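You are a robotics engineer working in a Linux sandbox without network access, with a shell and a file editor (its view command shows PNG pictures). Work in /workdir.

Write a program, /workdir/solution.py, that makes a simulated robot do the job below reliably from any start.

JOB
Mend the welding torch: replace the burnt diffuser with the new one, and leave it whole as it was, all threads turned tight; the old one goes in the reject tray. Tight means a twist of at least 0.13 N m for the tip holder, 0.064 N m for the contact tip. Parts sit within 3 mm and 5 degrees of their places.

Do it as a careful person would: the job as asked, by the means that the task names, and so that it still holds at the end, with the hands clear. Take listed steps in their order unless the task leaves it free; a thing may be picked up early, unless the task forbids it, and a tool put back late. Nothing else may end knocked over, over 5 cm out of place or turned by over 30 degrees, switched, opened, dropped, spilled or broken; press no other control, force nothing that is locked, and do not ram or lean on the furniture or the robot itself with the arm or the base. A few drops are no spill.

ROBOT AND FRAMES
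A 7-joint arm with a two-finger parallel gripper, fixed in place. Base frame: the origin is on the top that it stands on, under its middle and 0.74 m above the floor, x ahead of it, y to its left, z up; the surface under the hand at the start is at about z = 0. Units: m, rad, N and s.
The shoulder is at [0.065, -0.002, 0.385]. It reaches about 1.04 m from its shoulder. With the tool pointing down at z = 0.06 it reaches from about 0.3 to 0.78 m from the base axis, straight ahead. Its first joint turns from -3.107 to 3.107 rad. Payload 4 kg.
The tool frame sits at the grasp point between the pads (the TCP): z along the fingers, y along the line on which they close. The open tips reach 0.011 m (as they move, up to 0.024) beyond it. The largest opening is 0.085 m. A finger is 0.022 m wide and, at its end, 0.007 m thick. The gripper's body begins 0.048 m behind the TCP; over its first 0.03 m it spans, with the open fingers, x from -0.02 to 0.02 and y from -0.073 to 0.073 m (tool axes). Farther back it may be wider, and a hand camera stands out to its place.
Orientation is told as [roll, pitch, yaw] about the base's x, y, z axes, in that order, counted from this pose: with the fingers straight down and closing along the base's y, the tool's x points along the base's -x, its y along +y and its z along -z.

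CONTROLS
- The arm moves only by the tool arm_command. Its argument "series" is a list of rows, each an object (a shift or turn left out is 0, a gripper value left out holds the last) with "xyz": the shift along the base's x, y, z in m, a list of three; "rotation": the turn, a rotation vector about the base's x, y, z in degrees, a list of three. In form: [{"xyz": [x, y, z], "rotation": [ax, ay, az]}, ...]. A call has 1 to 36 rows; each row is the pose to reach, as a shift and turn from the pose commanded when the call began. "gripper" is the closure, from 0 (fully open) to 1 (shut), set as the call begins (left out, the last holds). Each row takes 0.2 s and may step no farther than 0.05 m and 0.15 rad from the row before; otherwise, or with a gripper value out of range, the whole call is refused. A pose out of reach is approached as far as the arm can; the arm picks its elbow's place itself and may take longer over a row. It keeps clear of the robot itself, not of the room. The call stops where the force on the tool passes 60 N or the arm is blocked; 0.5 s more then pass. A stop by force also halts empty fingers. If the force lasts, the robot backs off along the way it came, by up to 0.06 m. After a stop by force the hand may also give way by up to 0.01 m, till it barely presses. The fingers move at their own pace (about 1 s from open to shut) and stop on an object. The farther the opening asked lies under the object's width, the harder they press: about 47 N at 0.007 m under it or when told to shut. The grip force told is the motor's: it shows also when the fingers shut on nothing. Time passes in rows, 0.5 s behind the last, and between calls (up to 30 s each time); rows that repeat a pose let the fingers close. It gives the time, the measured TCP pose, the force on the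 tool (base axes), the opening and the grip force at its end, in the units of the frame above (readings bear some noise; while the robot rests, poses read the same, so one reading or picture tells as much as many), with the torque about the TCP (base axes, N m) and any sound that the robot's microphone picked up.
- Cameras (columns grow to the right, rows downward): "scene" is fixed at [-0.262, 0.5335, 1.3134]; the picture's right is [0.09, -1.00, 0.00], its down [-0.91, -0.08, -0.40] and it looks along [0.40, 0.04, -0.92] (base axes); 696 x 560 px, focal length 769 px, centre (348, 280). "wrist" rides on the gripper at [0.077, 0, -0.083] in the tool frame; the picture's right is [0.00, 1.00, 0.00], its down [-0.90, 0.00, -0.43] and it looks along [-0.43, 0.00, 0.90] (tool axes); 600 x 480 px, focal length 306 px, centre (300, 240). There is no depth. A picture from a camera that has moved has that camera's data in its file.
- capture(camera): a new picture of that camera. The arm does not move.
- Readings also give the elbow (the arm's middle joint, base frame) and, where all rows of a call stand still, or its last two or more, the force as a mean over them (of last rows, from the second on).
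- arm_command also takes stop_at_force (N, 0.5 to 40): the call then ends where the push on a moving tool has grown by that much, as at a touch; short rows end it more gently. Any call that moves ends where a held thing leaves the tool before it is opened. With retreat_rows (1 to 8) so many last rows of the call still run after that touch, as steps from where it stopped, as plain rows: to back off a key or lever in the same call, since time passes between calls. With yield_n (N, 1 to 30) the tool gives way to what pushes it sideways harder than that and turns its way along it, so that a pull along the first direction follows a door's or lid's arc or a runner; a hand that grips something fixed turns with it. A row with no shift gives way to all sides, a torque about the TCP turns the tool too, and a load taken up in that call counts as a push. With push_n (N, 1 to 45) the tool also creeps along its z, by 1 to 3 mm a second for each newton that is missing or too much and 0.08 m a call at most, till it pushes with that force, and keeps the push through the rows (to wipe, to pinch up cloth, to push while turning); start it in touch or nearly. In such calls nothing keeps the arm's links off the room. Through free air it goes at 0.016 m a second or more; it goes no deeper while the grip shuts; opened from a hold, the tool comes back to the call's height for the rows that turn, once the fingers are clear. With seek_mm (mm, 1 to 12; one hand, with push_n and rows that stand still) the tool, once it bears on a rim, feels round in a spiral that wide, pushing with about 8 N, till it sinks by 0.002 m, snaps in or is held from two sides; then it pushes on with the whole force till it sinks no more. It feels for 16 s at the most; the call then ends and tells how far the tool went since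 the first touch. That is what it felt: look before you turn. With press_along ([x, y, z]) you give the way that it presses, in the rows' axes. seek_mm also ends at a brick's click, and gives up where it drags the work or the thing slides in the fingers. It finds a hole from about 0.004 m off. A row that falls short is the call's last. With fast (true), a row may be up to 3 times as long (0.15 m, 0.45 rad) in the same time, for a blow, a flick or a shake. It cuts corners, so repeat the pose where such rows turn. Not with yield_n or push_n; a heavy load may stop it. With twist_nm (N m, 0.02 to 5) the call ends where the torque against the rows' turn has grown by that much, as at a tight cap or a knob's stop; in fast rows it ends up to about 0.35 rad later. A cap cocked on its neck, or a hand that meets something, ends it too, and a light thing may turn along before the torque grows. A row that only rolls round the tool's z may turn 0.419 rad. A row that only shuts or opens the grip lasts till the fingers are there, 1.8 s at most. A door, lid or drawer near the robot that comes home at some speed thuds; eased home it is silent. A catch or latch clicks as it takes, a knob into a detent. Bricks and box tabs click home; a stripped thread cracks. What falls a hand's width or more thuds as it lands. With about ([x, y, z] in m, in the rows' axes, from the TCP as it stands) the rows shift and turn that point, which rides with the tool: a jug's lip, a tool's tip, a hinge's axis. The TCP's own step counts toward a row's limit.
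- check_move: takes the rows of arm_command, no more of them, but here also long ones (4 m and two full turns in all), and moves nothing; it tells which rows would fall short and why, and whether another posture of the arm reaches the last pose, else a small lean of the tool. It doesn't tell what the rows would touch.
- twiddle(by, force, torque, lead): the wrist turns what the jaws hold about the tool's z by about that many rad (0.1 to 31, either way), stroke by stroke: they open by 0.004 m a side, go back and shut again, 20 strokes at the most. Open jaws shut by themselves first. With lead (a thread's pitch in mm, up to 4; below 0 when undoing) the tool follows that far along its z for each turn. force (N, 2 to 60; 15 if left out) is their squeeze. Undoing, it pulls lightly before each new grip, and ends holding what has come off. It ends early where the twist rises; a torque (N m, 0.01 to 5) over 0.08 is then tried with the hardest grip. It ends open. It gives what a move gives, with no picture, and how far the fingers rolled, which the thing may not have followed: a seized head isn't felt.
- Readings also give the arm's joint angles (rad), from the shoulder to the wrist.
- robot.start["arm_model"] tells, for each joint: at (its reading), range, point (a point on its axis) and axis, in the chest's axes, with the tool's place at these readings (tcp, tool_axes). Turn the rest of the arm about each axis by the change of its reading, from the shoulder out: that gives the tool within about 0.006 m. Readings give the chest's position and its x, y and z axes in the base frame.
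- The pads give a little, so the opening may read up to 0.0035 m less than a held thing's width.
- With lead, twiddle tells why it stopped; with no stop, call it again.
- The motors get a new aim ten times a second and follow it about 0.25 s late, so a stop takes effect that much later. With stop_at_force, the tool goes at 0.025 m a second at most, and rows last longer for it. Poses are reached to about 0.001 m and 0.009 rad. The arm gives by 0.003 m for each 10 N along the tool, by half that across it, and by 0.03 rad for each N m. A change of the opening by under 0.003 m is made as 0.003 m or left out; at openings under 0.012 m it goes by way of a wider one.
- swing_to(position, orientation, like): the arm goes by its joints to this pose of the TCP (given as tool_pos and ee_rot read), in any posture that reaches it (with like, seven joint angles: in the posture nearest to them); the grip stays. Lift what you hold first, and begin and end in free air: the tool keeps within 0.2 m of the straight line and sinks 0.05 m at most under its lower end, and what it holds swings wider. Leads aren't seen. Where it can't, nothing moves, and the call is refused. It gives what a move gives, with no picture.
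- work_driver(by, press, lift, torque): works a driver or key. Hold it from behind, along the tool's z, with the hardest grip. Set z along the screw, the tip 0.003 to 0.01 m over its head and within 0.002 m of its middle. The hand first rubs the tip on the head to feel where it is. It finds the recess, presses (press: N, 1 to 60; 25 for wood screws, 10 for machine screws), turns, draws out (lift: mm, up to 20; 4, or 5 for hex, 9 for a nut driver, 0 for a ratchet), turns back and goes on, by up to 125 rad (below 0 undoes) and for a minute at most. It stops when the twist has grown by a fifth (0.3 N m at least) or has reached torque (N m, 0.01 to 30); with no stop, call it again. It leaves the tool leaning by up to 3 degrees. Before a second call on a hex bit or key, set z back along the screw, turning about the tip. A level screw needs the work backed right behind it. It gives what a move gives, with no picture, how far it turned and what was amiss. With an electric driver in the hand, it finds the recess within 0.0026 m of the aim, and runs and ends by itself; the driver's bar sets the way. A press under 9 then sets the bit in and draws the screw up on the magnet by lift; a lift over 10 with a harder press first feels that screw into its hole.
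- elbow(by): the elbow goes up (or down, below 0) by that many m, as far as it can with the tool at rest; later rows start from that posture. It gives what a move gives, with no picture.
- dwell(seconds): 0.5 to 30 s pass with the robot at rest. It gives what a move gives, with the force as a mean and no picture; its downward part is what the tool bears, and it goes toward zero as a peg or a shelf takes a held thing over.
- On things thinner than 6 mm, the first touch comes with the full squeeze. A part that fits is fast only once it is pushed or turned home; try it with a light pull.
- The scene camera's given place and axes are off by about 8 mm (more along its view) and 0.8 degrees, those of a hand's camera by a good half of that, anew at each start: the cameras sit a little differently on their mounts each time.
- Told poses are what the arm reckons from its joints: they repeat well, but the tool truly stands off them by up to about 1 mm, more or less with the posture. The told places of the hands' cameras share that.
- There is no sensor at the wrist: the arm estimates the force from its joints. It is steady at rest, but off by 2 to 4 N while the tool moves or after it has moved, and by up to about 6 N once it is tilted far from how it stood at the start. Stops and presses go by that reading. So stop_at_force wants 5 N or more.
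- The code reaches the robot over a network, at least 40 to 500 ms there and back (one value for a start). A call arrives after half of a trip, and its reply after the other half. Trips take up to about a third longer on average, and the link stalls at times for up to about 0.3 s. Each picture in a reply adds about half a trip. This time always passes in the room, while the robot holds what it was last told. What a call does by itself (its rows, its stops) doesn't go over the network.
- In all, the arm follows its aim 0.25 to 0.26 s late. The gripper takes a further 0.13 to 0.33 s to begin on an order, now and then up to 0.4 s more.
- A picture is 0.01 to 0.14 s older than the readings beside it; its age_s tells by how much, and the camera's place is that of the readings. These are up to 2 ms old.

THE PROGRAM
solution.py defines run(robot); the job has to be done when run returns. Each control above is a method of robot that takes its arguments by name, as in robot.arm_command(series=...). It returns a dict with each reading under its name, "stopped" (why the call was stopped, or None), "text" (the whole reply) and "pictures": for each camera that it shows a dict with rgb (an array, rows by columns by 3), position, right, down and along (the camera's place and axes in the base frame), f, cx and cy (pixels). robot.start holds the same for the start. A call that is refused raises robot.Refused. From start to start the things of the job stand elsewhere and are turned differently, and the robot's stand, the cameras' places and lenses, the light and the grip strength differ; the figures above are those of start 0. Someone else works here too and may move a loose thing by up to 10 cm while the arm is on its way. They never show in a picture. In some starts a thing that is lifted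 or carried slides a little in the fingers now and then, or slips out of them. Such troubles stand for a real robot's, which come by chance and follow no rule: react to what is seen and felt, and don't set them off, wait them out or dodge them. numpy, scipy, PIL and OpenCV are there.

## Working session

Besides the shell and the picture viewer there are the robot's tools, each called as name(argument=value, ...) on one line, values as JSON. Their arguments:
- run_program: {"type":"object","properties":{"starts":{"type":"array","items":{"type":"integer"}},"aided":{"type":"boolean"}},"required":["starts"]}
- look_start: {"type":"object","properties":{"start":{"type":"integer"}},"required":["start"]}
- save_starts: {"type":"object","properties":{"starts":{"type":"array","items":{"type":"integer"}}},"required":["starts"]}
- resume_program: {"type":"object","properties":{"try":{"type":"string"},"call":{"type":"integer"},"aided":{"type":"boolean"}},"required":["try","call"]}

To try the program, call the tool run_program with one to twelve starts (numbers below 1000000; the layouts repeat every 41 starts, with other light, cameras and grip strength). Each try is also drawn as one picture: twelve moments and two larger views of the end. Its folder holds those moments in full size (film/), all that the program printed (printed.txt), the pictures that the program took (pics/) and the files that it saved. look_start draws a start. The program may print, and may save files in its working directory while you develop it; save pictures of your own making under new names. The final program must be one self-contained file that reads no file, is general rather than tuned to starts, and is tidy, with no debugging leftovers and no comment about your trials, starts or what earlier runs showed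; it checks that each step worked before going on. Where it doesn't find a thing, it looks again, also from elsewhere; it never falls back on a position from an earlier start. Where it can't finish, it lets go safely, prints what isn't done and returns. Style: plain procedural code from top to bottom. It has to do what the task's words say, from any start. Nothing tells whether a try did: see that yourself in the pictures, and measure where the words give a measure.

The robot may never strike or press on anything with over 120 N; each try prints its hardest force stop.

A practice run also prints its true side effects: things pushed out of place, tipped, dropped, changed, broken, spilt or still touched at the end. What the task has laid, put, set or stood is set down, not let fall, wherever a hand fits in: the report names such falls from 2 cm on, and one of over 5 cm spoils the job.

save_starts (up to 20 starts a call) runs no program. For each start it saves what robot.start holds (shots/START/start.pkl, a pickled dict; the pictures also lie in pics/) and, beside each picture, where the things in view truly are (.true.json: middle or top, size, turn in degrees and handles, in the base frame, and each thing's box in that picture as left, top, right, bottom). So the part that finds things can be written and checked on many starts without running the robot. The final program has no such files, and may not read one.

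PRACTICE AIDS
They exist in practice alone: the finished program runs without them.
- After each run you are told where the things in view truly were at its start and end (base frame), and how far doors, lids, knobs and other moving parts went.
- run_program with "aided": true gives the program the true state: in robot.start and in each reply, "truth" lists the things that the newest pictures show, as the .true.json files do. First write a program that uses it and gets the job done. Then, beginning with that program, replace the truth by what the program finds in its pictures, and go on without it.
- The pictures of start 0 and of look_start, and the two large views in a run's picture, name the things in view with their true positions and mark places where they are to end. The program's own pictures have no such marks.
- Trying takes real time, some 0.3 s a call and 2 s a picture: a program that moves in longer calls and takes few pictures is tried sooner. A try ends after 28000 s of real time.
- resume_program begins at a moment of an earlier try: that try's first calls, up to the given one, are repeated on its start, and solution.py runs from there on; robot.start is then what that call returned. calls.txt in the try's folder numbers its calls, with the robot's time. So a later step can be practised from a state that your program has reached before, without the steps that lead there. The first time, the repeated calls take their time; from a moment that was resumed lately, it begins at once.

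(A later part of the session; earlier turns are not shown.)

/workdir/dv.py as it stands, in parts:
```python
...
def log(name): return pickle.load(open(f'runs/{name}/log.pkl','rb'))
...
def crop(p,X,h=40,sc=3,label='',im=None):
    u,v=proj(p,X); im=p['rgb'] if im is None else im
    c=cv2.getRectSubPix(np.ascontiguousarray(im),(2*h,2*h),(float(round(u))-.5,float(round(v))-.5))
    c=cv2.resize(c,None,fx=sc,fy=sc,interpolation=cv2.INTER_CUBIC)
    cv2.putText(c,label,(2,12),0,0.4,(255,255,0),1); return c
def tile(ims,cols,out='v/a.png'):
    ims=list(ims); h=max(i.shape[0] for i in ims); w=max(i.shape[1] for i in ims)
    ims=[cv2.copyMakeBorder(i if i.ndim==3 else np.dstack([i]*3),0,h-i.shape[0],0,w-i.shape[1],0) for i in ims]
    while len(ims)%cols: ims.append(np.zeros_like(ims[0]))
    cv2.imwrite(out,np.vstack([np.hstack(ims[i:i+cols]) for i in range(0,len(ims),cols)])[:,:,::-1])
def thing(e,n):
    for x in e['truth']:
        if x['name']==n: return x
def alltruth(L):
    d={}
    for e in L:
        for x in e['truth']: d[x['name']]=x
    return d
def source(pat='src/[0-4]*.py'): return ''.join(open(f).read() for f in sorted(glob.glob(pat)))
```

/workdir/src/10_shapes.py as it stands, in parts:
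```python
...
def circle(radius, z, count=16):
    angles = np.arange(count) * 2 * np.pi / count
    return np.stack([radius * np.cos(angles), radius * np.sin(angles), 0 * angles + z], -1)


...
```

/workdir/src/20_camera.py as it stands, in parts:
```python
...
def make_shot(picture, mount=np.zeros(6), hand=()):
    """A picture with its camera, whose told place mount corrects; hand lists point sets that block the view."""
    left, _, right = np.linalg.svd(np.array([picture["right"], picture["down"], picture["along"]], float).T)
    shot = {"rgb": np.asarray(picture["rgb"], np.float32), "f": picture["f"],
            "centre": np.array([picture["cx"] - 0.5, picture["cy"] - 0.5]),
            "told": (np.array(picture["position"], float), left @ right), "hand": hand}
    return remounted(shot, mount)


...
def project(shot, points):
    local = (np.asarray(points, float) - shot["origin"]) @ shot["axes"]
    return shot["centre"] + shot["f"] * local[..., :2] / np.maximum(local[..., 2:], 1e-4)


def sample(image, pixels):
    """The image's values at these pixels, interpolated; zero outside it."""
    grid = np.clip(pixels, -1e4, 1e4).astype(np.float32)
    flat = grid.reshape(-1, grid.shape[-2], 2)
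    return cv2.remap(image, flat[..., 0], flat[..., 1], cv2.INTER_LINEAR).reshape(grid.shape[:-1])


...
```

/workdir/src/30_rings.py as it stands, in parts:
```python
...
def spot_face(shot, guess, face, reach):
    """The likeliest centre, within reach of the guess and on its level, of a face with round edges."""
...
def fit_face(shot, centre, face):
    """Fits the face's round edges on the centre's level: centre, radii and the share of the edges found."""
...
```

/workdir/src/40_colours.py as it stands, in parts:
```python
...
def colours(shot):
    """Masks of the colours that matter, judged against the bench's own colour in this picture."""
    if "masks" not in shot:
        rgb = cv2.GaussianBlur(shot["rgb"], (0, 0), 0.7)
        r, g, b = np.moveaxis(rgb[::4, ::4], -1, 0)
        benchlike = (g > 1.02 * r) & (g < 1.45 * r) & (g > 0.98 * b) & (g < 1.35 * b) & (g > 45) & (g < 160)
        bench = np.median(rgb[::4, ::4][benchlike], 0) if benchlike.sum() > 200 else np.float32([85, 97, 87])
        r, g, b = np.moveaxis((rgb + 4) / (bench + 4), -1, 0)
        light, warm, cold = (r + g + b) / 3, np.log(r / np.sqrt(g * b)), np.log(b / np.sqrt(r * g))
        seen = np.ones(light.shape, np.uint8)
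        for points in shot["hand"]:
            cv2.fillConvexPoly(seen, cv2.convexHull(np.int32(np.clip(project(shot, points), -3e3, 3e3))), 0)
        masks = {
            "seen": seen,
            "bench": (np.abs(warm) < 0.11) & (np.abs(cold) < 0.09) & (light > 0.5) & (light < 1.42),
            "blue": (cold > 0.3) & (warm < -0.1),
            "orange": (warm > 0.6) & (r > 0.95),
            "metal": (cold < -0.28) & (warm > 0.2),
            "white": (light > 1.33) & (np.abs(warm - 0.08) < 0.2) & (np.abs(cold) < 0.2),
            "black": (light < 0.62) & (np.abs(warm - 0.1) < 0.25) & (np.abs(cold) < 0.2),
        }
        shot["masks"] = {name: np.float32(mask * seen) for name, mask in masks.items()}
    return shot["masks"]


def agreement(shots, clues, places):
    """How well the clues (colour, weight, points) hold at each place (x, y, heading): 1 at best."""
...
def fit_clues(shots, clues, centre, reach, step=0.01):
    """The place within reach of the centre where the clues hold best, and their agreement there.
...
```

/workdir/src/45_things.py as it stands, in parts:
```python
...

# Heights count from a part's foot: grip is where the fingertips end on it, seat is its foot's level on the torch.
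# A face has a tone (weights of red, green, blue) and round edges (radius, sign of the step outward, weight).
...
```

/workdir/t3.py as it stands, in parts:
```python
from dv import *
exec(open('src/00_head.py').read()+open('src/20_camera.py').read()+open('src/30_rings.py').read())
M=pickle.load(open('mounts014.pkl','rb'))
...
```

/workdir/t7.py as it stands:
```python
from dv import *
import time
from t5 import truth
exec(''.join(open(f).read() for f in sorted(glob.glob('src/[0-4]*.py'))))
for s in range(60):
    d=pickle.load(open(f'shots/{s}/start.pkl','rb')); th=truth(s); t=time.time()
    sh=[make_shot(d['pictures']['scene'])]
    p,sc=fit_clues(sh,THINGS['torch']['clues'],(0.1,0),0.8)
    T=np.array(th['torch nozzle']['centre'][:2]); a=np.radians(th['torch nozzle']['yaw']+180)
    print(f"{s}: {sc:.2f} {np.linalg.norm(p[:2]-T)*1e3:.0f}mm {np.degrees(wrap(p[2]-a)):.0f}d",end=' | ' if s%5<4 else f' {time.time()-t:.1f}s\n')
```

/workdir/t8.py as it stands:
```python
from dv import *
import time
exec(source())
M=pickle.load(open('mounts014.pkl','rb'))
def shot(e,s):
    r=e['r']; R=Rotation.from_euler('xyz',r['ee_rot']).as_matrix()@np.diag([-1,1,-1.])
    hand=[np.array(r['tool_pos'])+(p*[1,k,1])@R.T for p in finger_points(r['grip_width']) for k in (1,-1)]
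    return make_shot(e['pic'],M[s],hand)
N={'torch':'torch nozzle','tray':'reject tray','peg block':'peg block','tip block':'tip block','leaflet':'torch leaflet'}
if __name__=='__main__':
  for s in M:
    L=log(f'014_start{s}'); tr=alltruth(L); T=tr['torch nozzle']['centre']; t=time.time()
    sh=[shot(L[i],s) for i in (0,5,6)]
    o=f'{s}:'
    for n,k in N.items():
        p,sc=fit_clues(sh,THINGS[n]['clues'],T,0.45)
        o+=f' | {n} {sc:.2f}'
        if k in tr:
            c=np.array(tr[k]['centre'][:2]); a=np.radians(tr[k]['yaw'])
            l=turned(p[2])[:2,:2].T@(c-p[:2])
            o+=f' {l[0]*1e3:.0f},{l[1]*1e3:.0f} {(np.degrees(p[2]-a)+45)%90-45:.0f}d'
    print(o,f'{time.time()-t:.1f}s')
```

run_program(starts=[25,8], aided=true)

```text
start 25: the program ran to its end; ended at 71 s after 50 calls; force stops 0; side effects: none; picture: runs/016_start25/film.png
truly, at the start (base frame, m): new diffuser middle [0.011, 0.631, 0.009], turned -122.0 degrees; contact tip middle [0.18, 0.52, 0.161], turned -90.0 degrees; torch nozzle middle [0.18, 0.52, 0.133], turned -90.0 degrees; scrap top [0.17, 0.77, 0.004], turned -90.0 degrees; peg block middle [0.12, 0.35, 0.01], turned -90.0 degrees
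truly, at the end (base frame, m): new diffuser middle [0.011, 0.631, 0.009], turned -122.0 degrees; contact tip middle [0.18, 0.52, 0.161], turned -90.0 degrees; torch nozzle middle [0.18, 0.52, 0.133], turned -90.0 degrees; scrap top [0.17, 0.77, 0.004], turned -90.0 degrees; peg block middle [0.12, 0.35, 0.01], turned -90.0 degrees; torch leaflet middle [0.436, 0.407, 0.133], turned -90.0 degrees; tip block middle [0.22, 0.31, 0.007], turned -90.0 degrees; reject tray middle [0.17, 0.77, 0.015], turned -90.0 degrees

start 8: the program ran to its end; ended at 81 s after 51 calls; force stops 0; side effects: none; picture: runs/016_start8/film.png
truly, at the start (base frame, m): new diffuser middle [0.619, 0.288, 0.009], turned -97.0 degrees; contact tip middle [0.52, 0.12, 0.161], turned -180.0 degrees; torch nozzle middle [0.52, 0.12, 0.133], turned 180.0 degrees; scrap top [0.77, 0.13, 0.004], turned 180.0 degrees; peg block middle [0.35, 0.18, 0.01], turned 180.0 degrees; tip block middle [0.31, 0.08, 0.007], turned 180.0 degrees
truly, at the end (base frame, m): new diffuser middle [0.619, 0.288, 0.009], turned -97.0 degrees; contact tip middle [0.52, 0.12, 0.161], turned -180.0 degrees; torch nozzle middle [0.52, 0.12, 0.133], turned 180.0 degrees; scrap top [0.77, 0.13, 0.004], turned 180.0 degrees; torch leaflet middle [0.613, -0.08, 0.133], turned 169.0 degrees; peg block middle [0.35, 0.18, 0.01], turned 180.0 degrees; tip block middle [0.31, 0.08, 0.007], turned 180.0 degrees; reject tray middle [0.77, 0.13, 0.015], turned 180.0 degrees
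```

```bash
cd /workdir && cat runs/016_start25/o.txt; echo; cat runs/016_start8/o.txt; grep -n STOP runs/015_start25/trace.txt | cut -c1-130 | tail -4
```

```text
still[0.0,0.1,0.1] still[0.0,0.1,0.0] still[0.0,0.1,0.0] still[0.0,0.1,0.0] 
z[-0.2,-0.4,-0.1] z[0.1,0.1,-0.1] z[-0.2,-0.3,-0.1] z[0.0,-0.1,-0.1] z[-0.1,-0.6,-0.1] z[-0.1,-0.3,0.1] z[-0.2,-0.1,-0.3] z[0.3,-0.7,-0.7] 
zslow[0.2,-0.1,0.4] zslow[0.0,0.0,-0.1] zslow[-0.1,0.1,-0.3] zslow[-0.2,0.0,-0.1] zslow[-0.1,-0.2,0.2] zslow[-0.1,-0.5,-0.1] zslow[-0.2,-0.1,-0.6] zslow[0.0,0.0,-0.2] 
x[-0.3,0.1,-0.0] x[-0.6,0.1,-0.0] x[-0.9,0.1,-0.0] x[-0.2,0.2,-0.2] x[-0.5,0.2,-0.1] x[-0.8,0.2,-0.1] x[-0.2,0.4,-0.1] x[-0.5,0.4,-0.1] 
y[-0.5,0.1,-0.1] y[-0.5,0.4,-0.1] y[-0.5,0.1,-0.1] y[-0.5,0.4,-0.1] y[-0.5,0.1,-0.1] y[-0.5,0.4,-0.1] y[-0.5,0.1,-0.1] y[-0.5,0.4,-0.1] 
zF[-0.7,-0.5,0.1] zF[-0.1,-0.2,-0.3] zF[-0.4,-0.2,-0.0] zF[-0.1,0.1,-0.1] zF[-0.1,-0.1,-0.0] zF[0.1,0.0,-0.0] 
zhold[-0.1,-0.3,-0.3] zhold[0.1,0.2,-0.0] zhold[-0.1,-0.1,-0.5] zhold[-0.1,-0.1,-0.4] zhold[-0.4,-0.6,-0.7] zhold[-0.1,-0.4,-0.0] 

still[0.2,0.0,0.2] still[0.1,0.0,0.1] still[0.1,0.0,0.1] still[0.1,0.0,0.1] 
z[1.1,0.5,0.0] z[0.2,0.0,-0.5] z[0.6,0.3,-0.3] z[0.4,0.0,-0.8] z[0.6,0.1,0.2] z[0.2,0.2,-0.5] z[0.4,0.1,-0.1] z[0.2,-0.2,-0.4] 
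zslow[0.7,0.1,-0.6] zslow[0.8,0.2,-0.6] zslow[0.6,0.2,0.2] zslow[0.7,0.5,-0.4] zslow[0.9,0.3,0.2] zslow[0.7,0.4,-0.4] zslow[0.9,0.4,0.1] zslow[1.0,0.3,0.0] 
x[0.7,0.3,0.1] x[0.4,0.3,0.1] x[0.1,0.3,0.1] x[0.8,-0.2,0.0] x[0.5,-0.1,0.0] x[0.2,-0.1,0.0] x[1.2,0.3,0.1] x[0.8,0.3,0.1] 
y[0.8,0.0,0.1] y[0.8,0.2,0.1] y[0.8,0.0,0.1] y[0.8,0.3,0.1] y[0.8,0.0,0.1] y[0.8,0.3,0.1] y[0.8,-0.1,0.1] y[0.8,0.3,0.1] 
zF[0.7,0.2,-0.2] zF[-0.1,0.0,-0.5] zF[0.7,0.2,-0.4] zF[0.5,0.3,-0.3] zF[0.7,0.3,-0.2] zF[0.4,-0.1,-0.6] 
zhold[-0.2,0.0,-0.4] zhold[0.3,0.0,0.1] zhold[0.3,0.3,-0.2] zhold[0.6,0.4,-0.1] zhold[0.6,0.4,-0.3] zhold[0.7,0.2,0.1] 
205:204 take_off/pick_up/find/examine/look_round/travel t604 p[0.5909,0.1781,0.3087] r[-0.06,0.08,2.06] w0.0452 g0 F[-1.0,0.0,1.0]
329:327 take_off/pick_up/find/examine/look_round/travel t851 p[0.5923,0.172,0.3096] r[-0.08,0.06,2.05] w0.0452 g0 F[-2.0,0.0,-0.0]
453:450 take_off/pick_up/find/examine/look_round/travel t1097 p[0.5776,0.1971,0.3112] r[-0.0,0.0,2.1] w0.0452 g0 F[-2.0,0.0,2.0] S
584:580 take_off/pick_up/find/examine/look_round/travel t1360 p[0.5824,0.1842,0.3272] r[0.02,0.02,-1.41] w0.0452 g0 F[-0.0,1.0,0.0
```

```bash
cd /workdir && cat >> dv.py <<'EOF'
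def pics(name):
    P=pickle.load(open(f'runs/{name}/pics.pkl','rb')); fs=sorted(glob.glob(f'runs/{name}/pics/*.png'),key=lambda f:int(f.split('/')[-1].split('_')[0]))
    fs=[f for f in fs if not f.split('/')[-1].startswith('000')]
    for e,f in zip(P,fs): e['file']=f
    return P
def load(e):
    e['pic']['rgb']=cv2.imread(e['file'])[:,:,::-1].copy(); return e['pic']
def dshot(e,G):
    links=[l*[1,s,1] for l in G['finger_points'](e['width']) for s in (1,-1)]
    return G['make_shot'](load(e),e['mount'],[e['pose'][:3]+l@e['axes'].T for l in links])
EOF
cat > t9.py <<'EOF'
from dv import *
P=pics('015_start25'); ims=[]
for e in P:
    if e['n']>90 and e['n']<200 and thing(e,'tip holder') and e['pose'][2]<0.2 and len(ims)<6:
        ims.append(crop(load(e),thing(e,'tip holder')['centre'],50,3,str(e['n'])))
for s in (21,62):
    L=log(f'014_start{s}')
    for e in L[8:11]: ims.append(crop(e['pic'],alltruth(L)['new diffuser']['centre'],25,6))
print(alltruth(L)['new diffuser'])
tile(ims,6)
EOF
python t9.py
```

```text
{'name': 'new diffuser', 'centre': [0.516, 0.115, 0.01], 'size': [0.02, 0.02, 0.018], 'yaw': 2.0, 'tilt': 90, 'foot_top_z': [-0.003, 0.022]}
```

View /workdir/v/a.png

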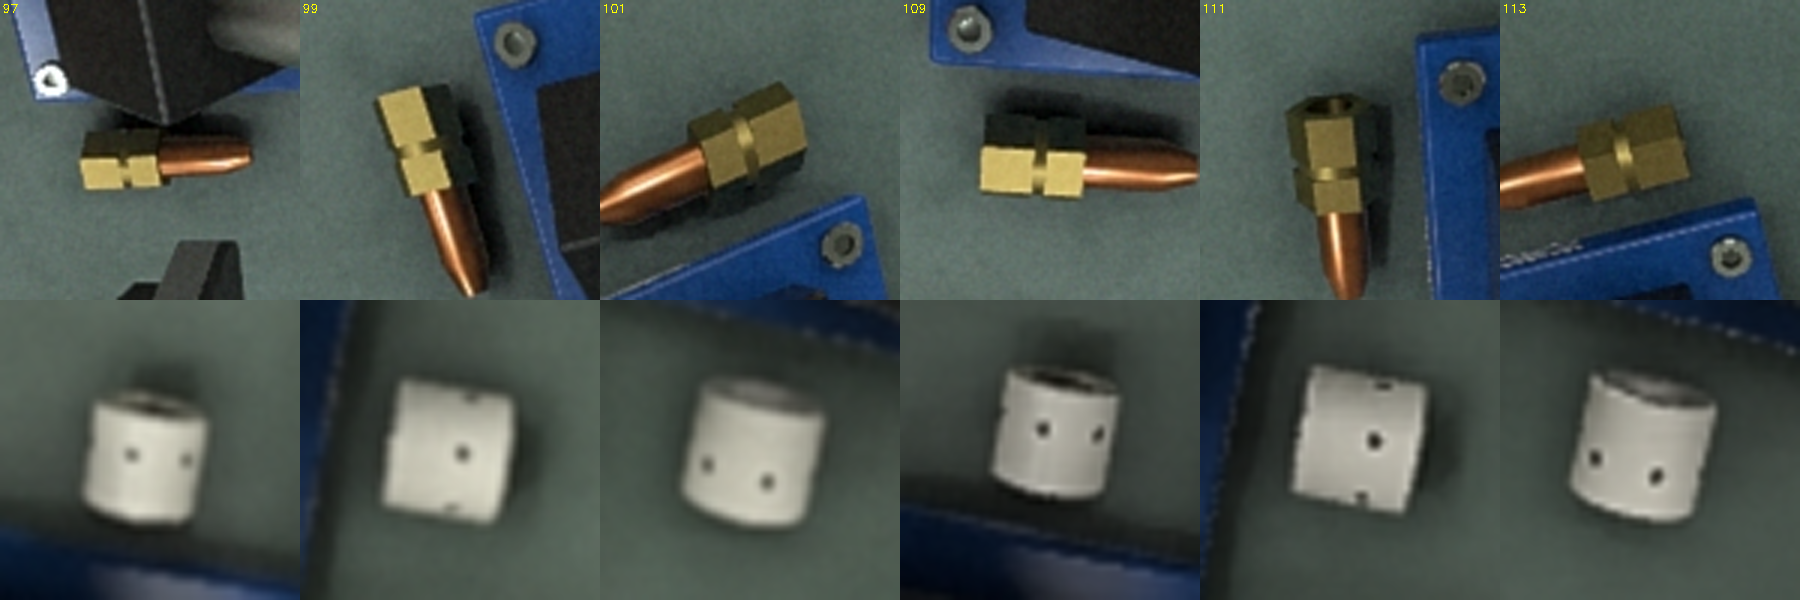

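```bash
cd /workdir && cat > t10.py <<'EOF'
from dv import *
exec(source())
def feats(sh):
    rgb=cv2.GaussianBlur(sh['rgb'],(0,0),0.9)
    r,g,b=np.moveaxis(rgb[::4,::4],-1,0)
    m=(g>1.02*r)&(g<1.45*r)&(g>0.98*b)&(g<1.35*b)&(g>45)&(g<160)
    bench=np.median(rgb[::4,::4][m],0)
    r,g,b=np.moveaxis((rgb+4)/(bench+4),-1,0)
    return (r+g+b)/3,np.log(r/g),np.log(b/g)
def vis(sh):
    l,a,b=feats(sh)
    return np.hstack([sh['rgb'].astype(np.uint8),np.dstack([np.clip(128+a*700,0,255),np.full(a.shape,128),np.clip(128+b*700,0,255)]).astype(np.uint8)])
ims=[]
P=pics('015_start12')
for e in (P[0],P[1]): ims.append(vis(dshot(e,globals())))
P=pics('015_start25')
for e in (P[6],): ims.append(vis(dshot(e,globals())))
ims.append(vis(make_shot(pickle.load(open('shots/37/start.pkl','rb'))['pictures']['scene']))[:480])
tile([cv2.resize(i,None,fx=0.75,fy=0.75,interpolation=cv2.INTER_AREA) for i in ims],2)
for s in (12,0,34,39,27,10):
    L=log(f'014_start{s}'); D=np.array(alltruth(L)['new diffuser']['centre']); o=[]
    for e in (L[0],L[5],L[6],L[9]):
        sh=make_shot(e['pic'],pickle.load(open('mounts014.pkl','rb'))[s]); f=feats(sh); px=project(sh,D+circle(0.0077,0.009))
        o.append(np.round([np.median(sample(x,px)) for x in f],2).tolist())
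    print(s,o)
EOF
python t10.py
```

```text
12 [[1.2300000190734863, 0.12999999523162842, 0.029999999329447746], [0.5199999809265137, 0.3199999928474426, -0.09000000357627869], [1.4199999570846558, 0.12999999523162842, 0.019999999552965164], [1.3300000429153442, 0.12999999523162842, 0.019999999552965164]]
0 [[1.7799999713897705, 0.11999999731779099, 0.05000000074505806], [1.9900000095367432, 0.14000000059604645, 0.05000000074505806], [1.8200000524520874, 0.12999999523162842, 0.03999999910593033], [1.9199999570846558, 0.12999999523162842, 0.03999999910593033]]
34 [[1.899999976158142, 0.12999999523162842, 0.05000000074505806], [1.9900000095367432, 0.14000000059604645, 0.03999999910593033], [0.8899999856948853, 0.20000000298023224, -0.0], [1.9500000476837158, 0.14000000059604645, 0.03999999910593033]]
39 [[1.9600000381469727, 0.12999999523162842, 0.03999999910593033], [0.0, 0.0, 0.0], [2.0899999141693115, 0.11999999731779099, 0.05000000074505806], [2.1700000762939453, 0.14000000059604645, 0.03999999910593033]]
27 [[1.8700000047683716, 0.11999999731779099, 0.029999999329447746], [0.0, 0.0, 0.0], [2.2699999809265137, 0.11999999731779099, 0.03999999910593033], [2.299999952316284, 0.14000000059604645, 0.03999999910593033]]
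10 [[1.8600000143051147, 0.12999999523162842, 0.029999999329447746], [1.9800000190734863, 0.14000000059604645, 0.029999999329447746], [0.0, 0.0, 0.0], [2.25, 0.14000000059604645, 0.029999999329447746]]
```

View /workdir/v/a.png

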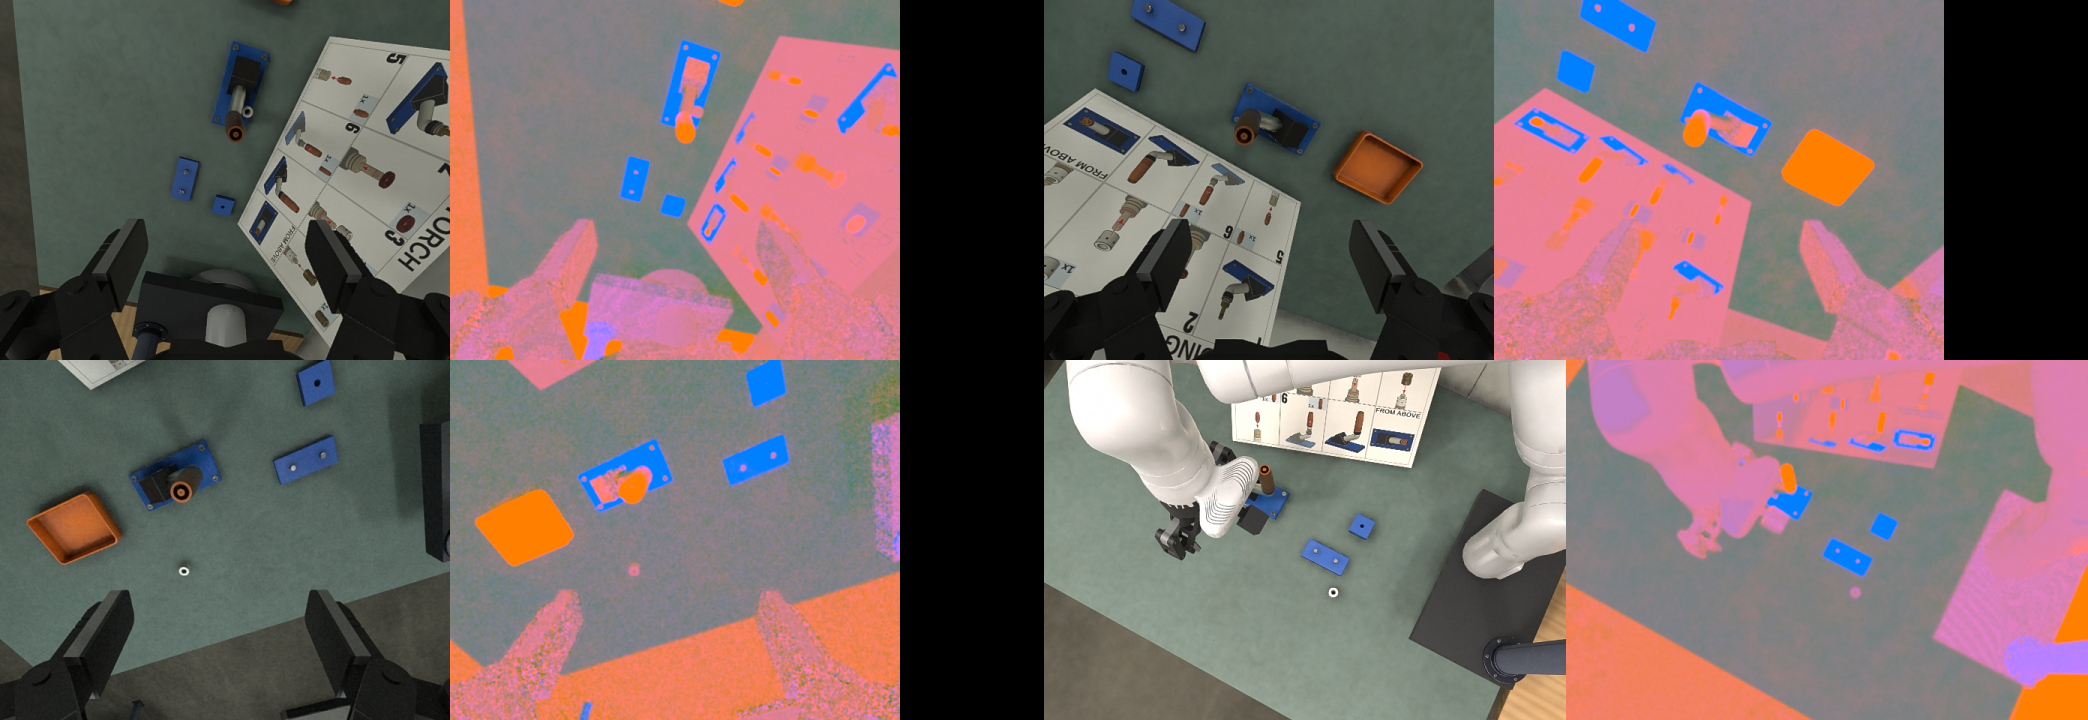

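```bash
cd /workdir && python - <<'EOF'
s=open('src/40_colours.py').read()
old=s[s.index('        light, warm, cold'):s.index('        shot["masks"] = {name')]
new='''        light, red, blue = (r + g + b) / 3, np.log(r / g), np.log(b / g)
        seen = np.ones(light.shape, np.uint8)
        for points in shot["blockers"]:
            cv2.fillConvexPoly(seen, cv2.convexHull(np.int32(np.clip(project(shot, points), -3e3, 3e3))), 0)
        masks = {
            "seen": seen,
            "bench": (np.abs(red) < 0.065) & (np.abs(blue) < 0.09) & (light > 0.35) & (light < 1.5),
            "blue": blue - red / 2 > 0.3,
            "orange": (red - blue / 2 > 0.6) & (r > 0.95),
            "metal": (blue - red / 2 < -0.28) & (red - blue / 2 > 0.2),
            "white": (light > np.where(red > 0.065, 1.05, 1.5)) & (np.abs(red - 0.1) < 0.16) & (np.abs(blue) < 0.18),
            "black": (light < 0.62) & (np.abs(red - 0.2) < 0.15) & (np.abs(blue) < 0.22),
        }
'''
s=s.replace(old,new).replace('(0, 0), 0.7)','(0, 0), 0.8)')
open('src/40_colours.py','w').write(s)
s=open('src/20_camera.py').read()
s=s.replace('hand=()','blockers=()').replace('"hand": hand','"blockers": list(blockers)').replace('hand lists point sets that block the view','blockers are point sets that hide the view')
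open('src/20_camera.py','w').write(s)
s=open('src/45_things.py').read()
old=s[s.index('# Heights count'):]
new='''# Heights count from a part's foot. A profile lists stretches (from, to, radius); the fingertips end at grip on a standing
# part and at waist on a lying one; seat is the foot's level on the torch. The top face has a tone (weights of red,
# green and blue) and round edges (radius, sign of the step outward, weight).
DIFFUSER = {"height": 0.018, "width": 0.02, "profile": [(0, 0.018, 0.01)], "grip": 0.0045, "waist": 0.0095, "seat": 0.111}
PARTS = {
    "nozzle": {"height": 0.086, "width": 0.028, "profile": [(0, 0.062, 0.014), (0.062, 0.086, 0.0115)],
               "grip": 0.0465, "waist": 0.04, "seat": 0.09, "colour": "metal",
               "face": {"tone": (1, 0, 0), "edges": [(0.008, 1, 1.0)]}},
    "tip holder": {"height": 0.048, "width": 0.017, "profile": [(0, 0.022, 0.0095), (0.022, 0.048, 0.0052)],
                   "grip": 0.0045, "waist": 0.0095, "seat": 0.129, "colour": "metal",
                   "face": {"tone": (1.2, -1.2, 0), "edges": [(0.0038, -1, 1.0)]}},
    "new diffuser": {**DIFFUSER, "colour": "white",
                     "face": {"tone": (0.4, 0.3, 0.3), "edges": [(0.01, -1, 0.5), (0.0053, 1, 0.5)]}},
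    "burnt diffuser": {**DIFFUSER, "colour": "black",
                       "face": {"tone": (1.2, 0.9, 0.9), "edges": [(0.0053, 1, 1.0)]}},
}


def lying_clues(name, level):
    """Clues for a part that lies on its side on this level, its waist at the place and its top toward the heading."""
    part = PARTS[name]

    def skin(stations, radius, angles):
        return np.array([[station - part["waist"], radius * np.sin(angle), level + part["width"] / 2 + radius * np.cos(angle)]
                         for station in stations for angle in angles])

    back, flanks = np.linspace(-0.7, 0.7, 5), (-np.pi / 2, np.pi / 2)
    stretches = [(np.linspace(low + 0.0012, high - 0.0012, 7), radius) for low, high, radius in part["profile"]]
    inside = np.vstack([skin(stations, radius, back) for stations, radius in stretches])
    sides = np.vstack([skin(stations, radius - 0.0012, flanks) for stations, radius in stretches])
    beside = np.vstack([skin(stations, radius + 0.002, flanks) for stations, radius in stretches])
    beyond = np.vstack([skin([-0.0015], stretches[0][1], back), skin([part["height"] + 0.0015], stretches[-1][1], back)])
    return [(part["colour"], 0.1, circle(0.003, level + part["width"] - 0.001, 6)), (part["colour"], 1.0, inside),
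            (part["colour"], 0.3, sides), ("bench", -0.3, sides), (part["colour"], -0.6, beside), (part["colour"], -0.4, beyond)]

'''
s=s.replace(old,new)
open('src/45_things.py','w').write(s)
EOF
sed -i 's/make_shot(e\[.pic.\],M\[s\],hand)/make_shot(e["pic"],M[s],hand)/' t8.py && python t8.py | cut -c1-150 && python t7.py | tr '|' '\n' | awk '{print $2}' | sort | head -4 | tr '\n' ' ' && cat > t11.py <<'EOF'
from dv import *
exec(source())
import t8
def tryfit(name,sh,c):
    o=''
    for lv in (0,0.01):
        p,sc=fit_clues(sh,lying_clues(name,lv),c,0.03,0.004)
        alt=[agreement(sh,lying_clues(name,lv),(p+[0,0,k*np.pi/2])[None])[0] for k in (1,2,3)]
        o+=f" | lv{lv} {sc:.2f} {np.round(p[:2],4)} {np.degrees(p[2]):.0f}d alt {np.round(alt,2)}"
    return o
if __name__=='__main__':
    P=pics('015_start25'); E=[e for e in P if e['n'] in (97,99,101,109,111,113)]
    for k in (0,3):
        t=thing(E[k],'tip holder'); print(t['centre'],tryfit('tip holder',[dshot(e,globals()) for e in E[k:k+3]],t['centre']))
    for s in (21,62,4,12):
        L=log(f'014_start{s}'); t=alltruth(L)['new diffuser']; print(t['centre'],t['yaw'],tryfit('new diffuser',[t8.shot(e,s) for e in L[8:11]],t['centre']))
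EOF
python t11.py
```

```text
0: | torch 0.90 -1,-1 0d | tray 0.69 -3,2 -1d | peg block 0.99 -0,1 0d | tip block 0.96 1,3 1d | leaflet 0.92 76,4 1d 1.0s
12: | torch 0.91 -2,1 1d | tray 0.80 -3,1 0d | peg block 0.99 1,1 0d | tip block 0.96 4,0 0d | leaflet 0.99 77,1 1d 1.0s
21: | torch 0.90 -1,1 1d | tray 0.79 -4,0 -0d | peg block 0.99 -1,2 -0d | tip block 0.95 2,0 -0d | leaflet 0.88 75,1 -0d 0.9s
62: | torch 0.91 0,3 1d | tray 0.76 -7,-1 0d | peg block 0.99 -2,-0 -0d | tip block 0.96 1,-2 0d | leaflet 0.92 73,-1 -1d 0.9s
34: | torch 0.89 -2,1 -0d | tray 0.81 6,0 0d | peg block 1.00 -1,1 -0d | tip block 0.95 -1,-3 0d | leaflet 0.92 73,2 -2d 0.8s
39: | torch 0.91 -1,1 1d | tray 0.79 -4,1 -1d | peg block 0.94 -0,-1 0d | tip block 0.95 2,-0 0d | leaflet 0.96 75,-1 -0d 0.9s
4: | torch 0.89 -1,0 0d | tray 0.77 -5,1 0d | peg block 1.00 0,1 -0d | tip block 0.96 3,0 -1d | leaflet 0.95 75,-2 -1d 0.8s
32: | torch 0.91 -1,-0 0d | tray 0.80 -5,1 0d | peg block 0.99 -0,1 0d | tip block 0.95 3,-1 0d | leaflet 1.00 76,-2 -0d 1.0s
27: | torch 0.91 -1,1 1d | tray 0.78 -6,0 0d | peg block 0.99 -0,0 -0d | tip block 0.96 3,-0 -1d | leaflet 0.88 75,-2 -1d 0.8s
10: | torch 0.89 3,1 1d | tray 0.62 -9,-1 1d | peg block 0.99 -3,-0 -0d | tip block 0.95 1,-0 -0d | leaflet 0.93 76,3 0d 0.7s
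25: | torch 0.92 -2,1 1d | tray 0.82 -5,0 1d | peg block 1.00 -0,-1 0d | tip block 0.96 2,4 0d | leaflet 0.99 74,4 -0d 1.0s
38: | torch 0.91 -0,-0 0d | tray 0.80 -6,2 0d | peg block 1.00 -1,1 0d | tip block 0.96 3,0 0d | leaflet 0.95 77,-3 -0d 1.0s
0.71 0.82 0.82 0.82 [0.125, 0.611, 0.009]  | lv0 0.86 [0.1245 0.6131] -90d alt [0.26 0.16 0.1 ] | lv0.01 0.54 [0.1292 0.6117] -93d alt [0.17 0.06 0.1 ]
[0.125, 0.611, 0.009]  | lv0 0.83 [0.1242 0.6138] -90d alt [0.21 0.16 0.18] | lv0.01 0.42 [0.1223 0.6163] -80d alt [0.12 0.01 0.04]
[0.516, 0.115, 0.01] 2.0  | lv0 0.97 [0.5164 0.1148] -89d alt [0.74 0.9  0.78] | lv0.01 0.77 [0.5163 0.1156] -177d alt [0.64 0.74 0.64]
[0.516, 0.115, 0.01] 2.0  | lv0 0.97 [0.515  0.1141] 91d alt [0.77 0.91 0.73] | lv0.01 0.77 [0.5156 0.1138] 5d alt [0.68 0.75 0.69]
[0.625, 0.104, 0.009] -105.0  | lv0 0.54 [0.622  0.0686] 101d alt [0.46 0.52 0.45] | lv0.01 0.53 [0.626  0.1063] -111d alt [0.4  0.49 0.42]
[0.531, 0.094, 0.019] 111.0  | lv0 0.45 [0.5536 0.1202] 3d alt [0.37 0.41 0.37] | lv0.01 0.52 [0.5514 0.1187] -94d alt [0.43 0.48 0.43]
```

```bash
cd /workdir && cat > t12.py <<'EOF'
from dv import *
exec(source())
P=pics('015_start8'); ims=[]
for e in P:
    t=thing(e,'new diffuser')
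    if t and e['pose'][2]<0.13 and t['centre'][2]<0.01 and np.linalg.norm(e['pose'][:2]-t['centre'][:2])<0.01:
        sh=dshot(e,globals()); c,sc=spot_face(sh,np.array(t['centre'])+[0,0,0.009],PARTS['new diffuser']['face'],0.01); c=fit_face(sh,c,PARTS['new diffuser']['face'])[0]
        a=e['pose'][3]+np.linspace(-1.2,1.2,120); z=np.linspace(0.02,-0.002,110)
        pts=np.stack(np.broadcast_arrays(c[0]+0.01*np.cos(a)[None],c[1]+0.01*np.sin(a)[None],z[:,None]),-1)
        im=sample(sh['rgb'].mean(2),project(sh,pts)); prof=np.percentile(im,5,axis=1)/np.median(im,axis=1)
        print(e['n'],round(z[20+np.argmin(prof[20:90])],4),prof[20:90].min().round(2))
EOF
python t12.py
```

```text
17 0.0105 0.76
19 0.0107 0.66
21 0.0115 0.68
109 0.0109 0.75
111 0.0107 0.74
113 0.0107 0.77
116 0.0113 0.65
```

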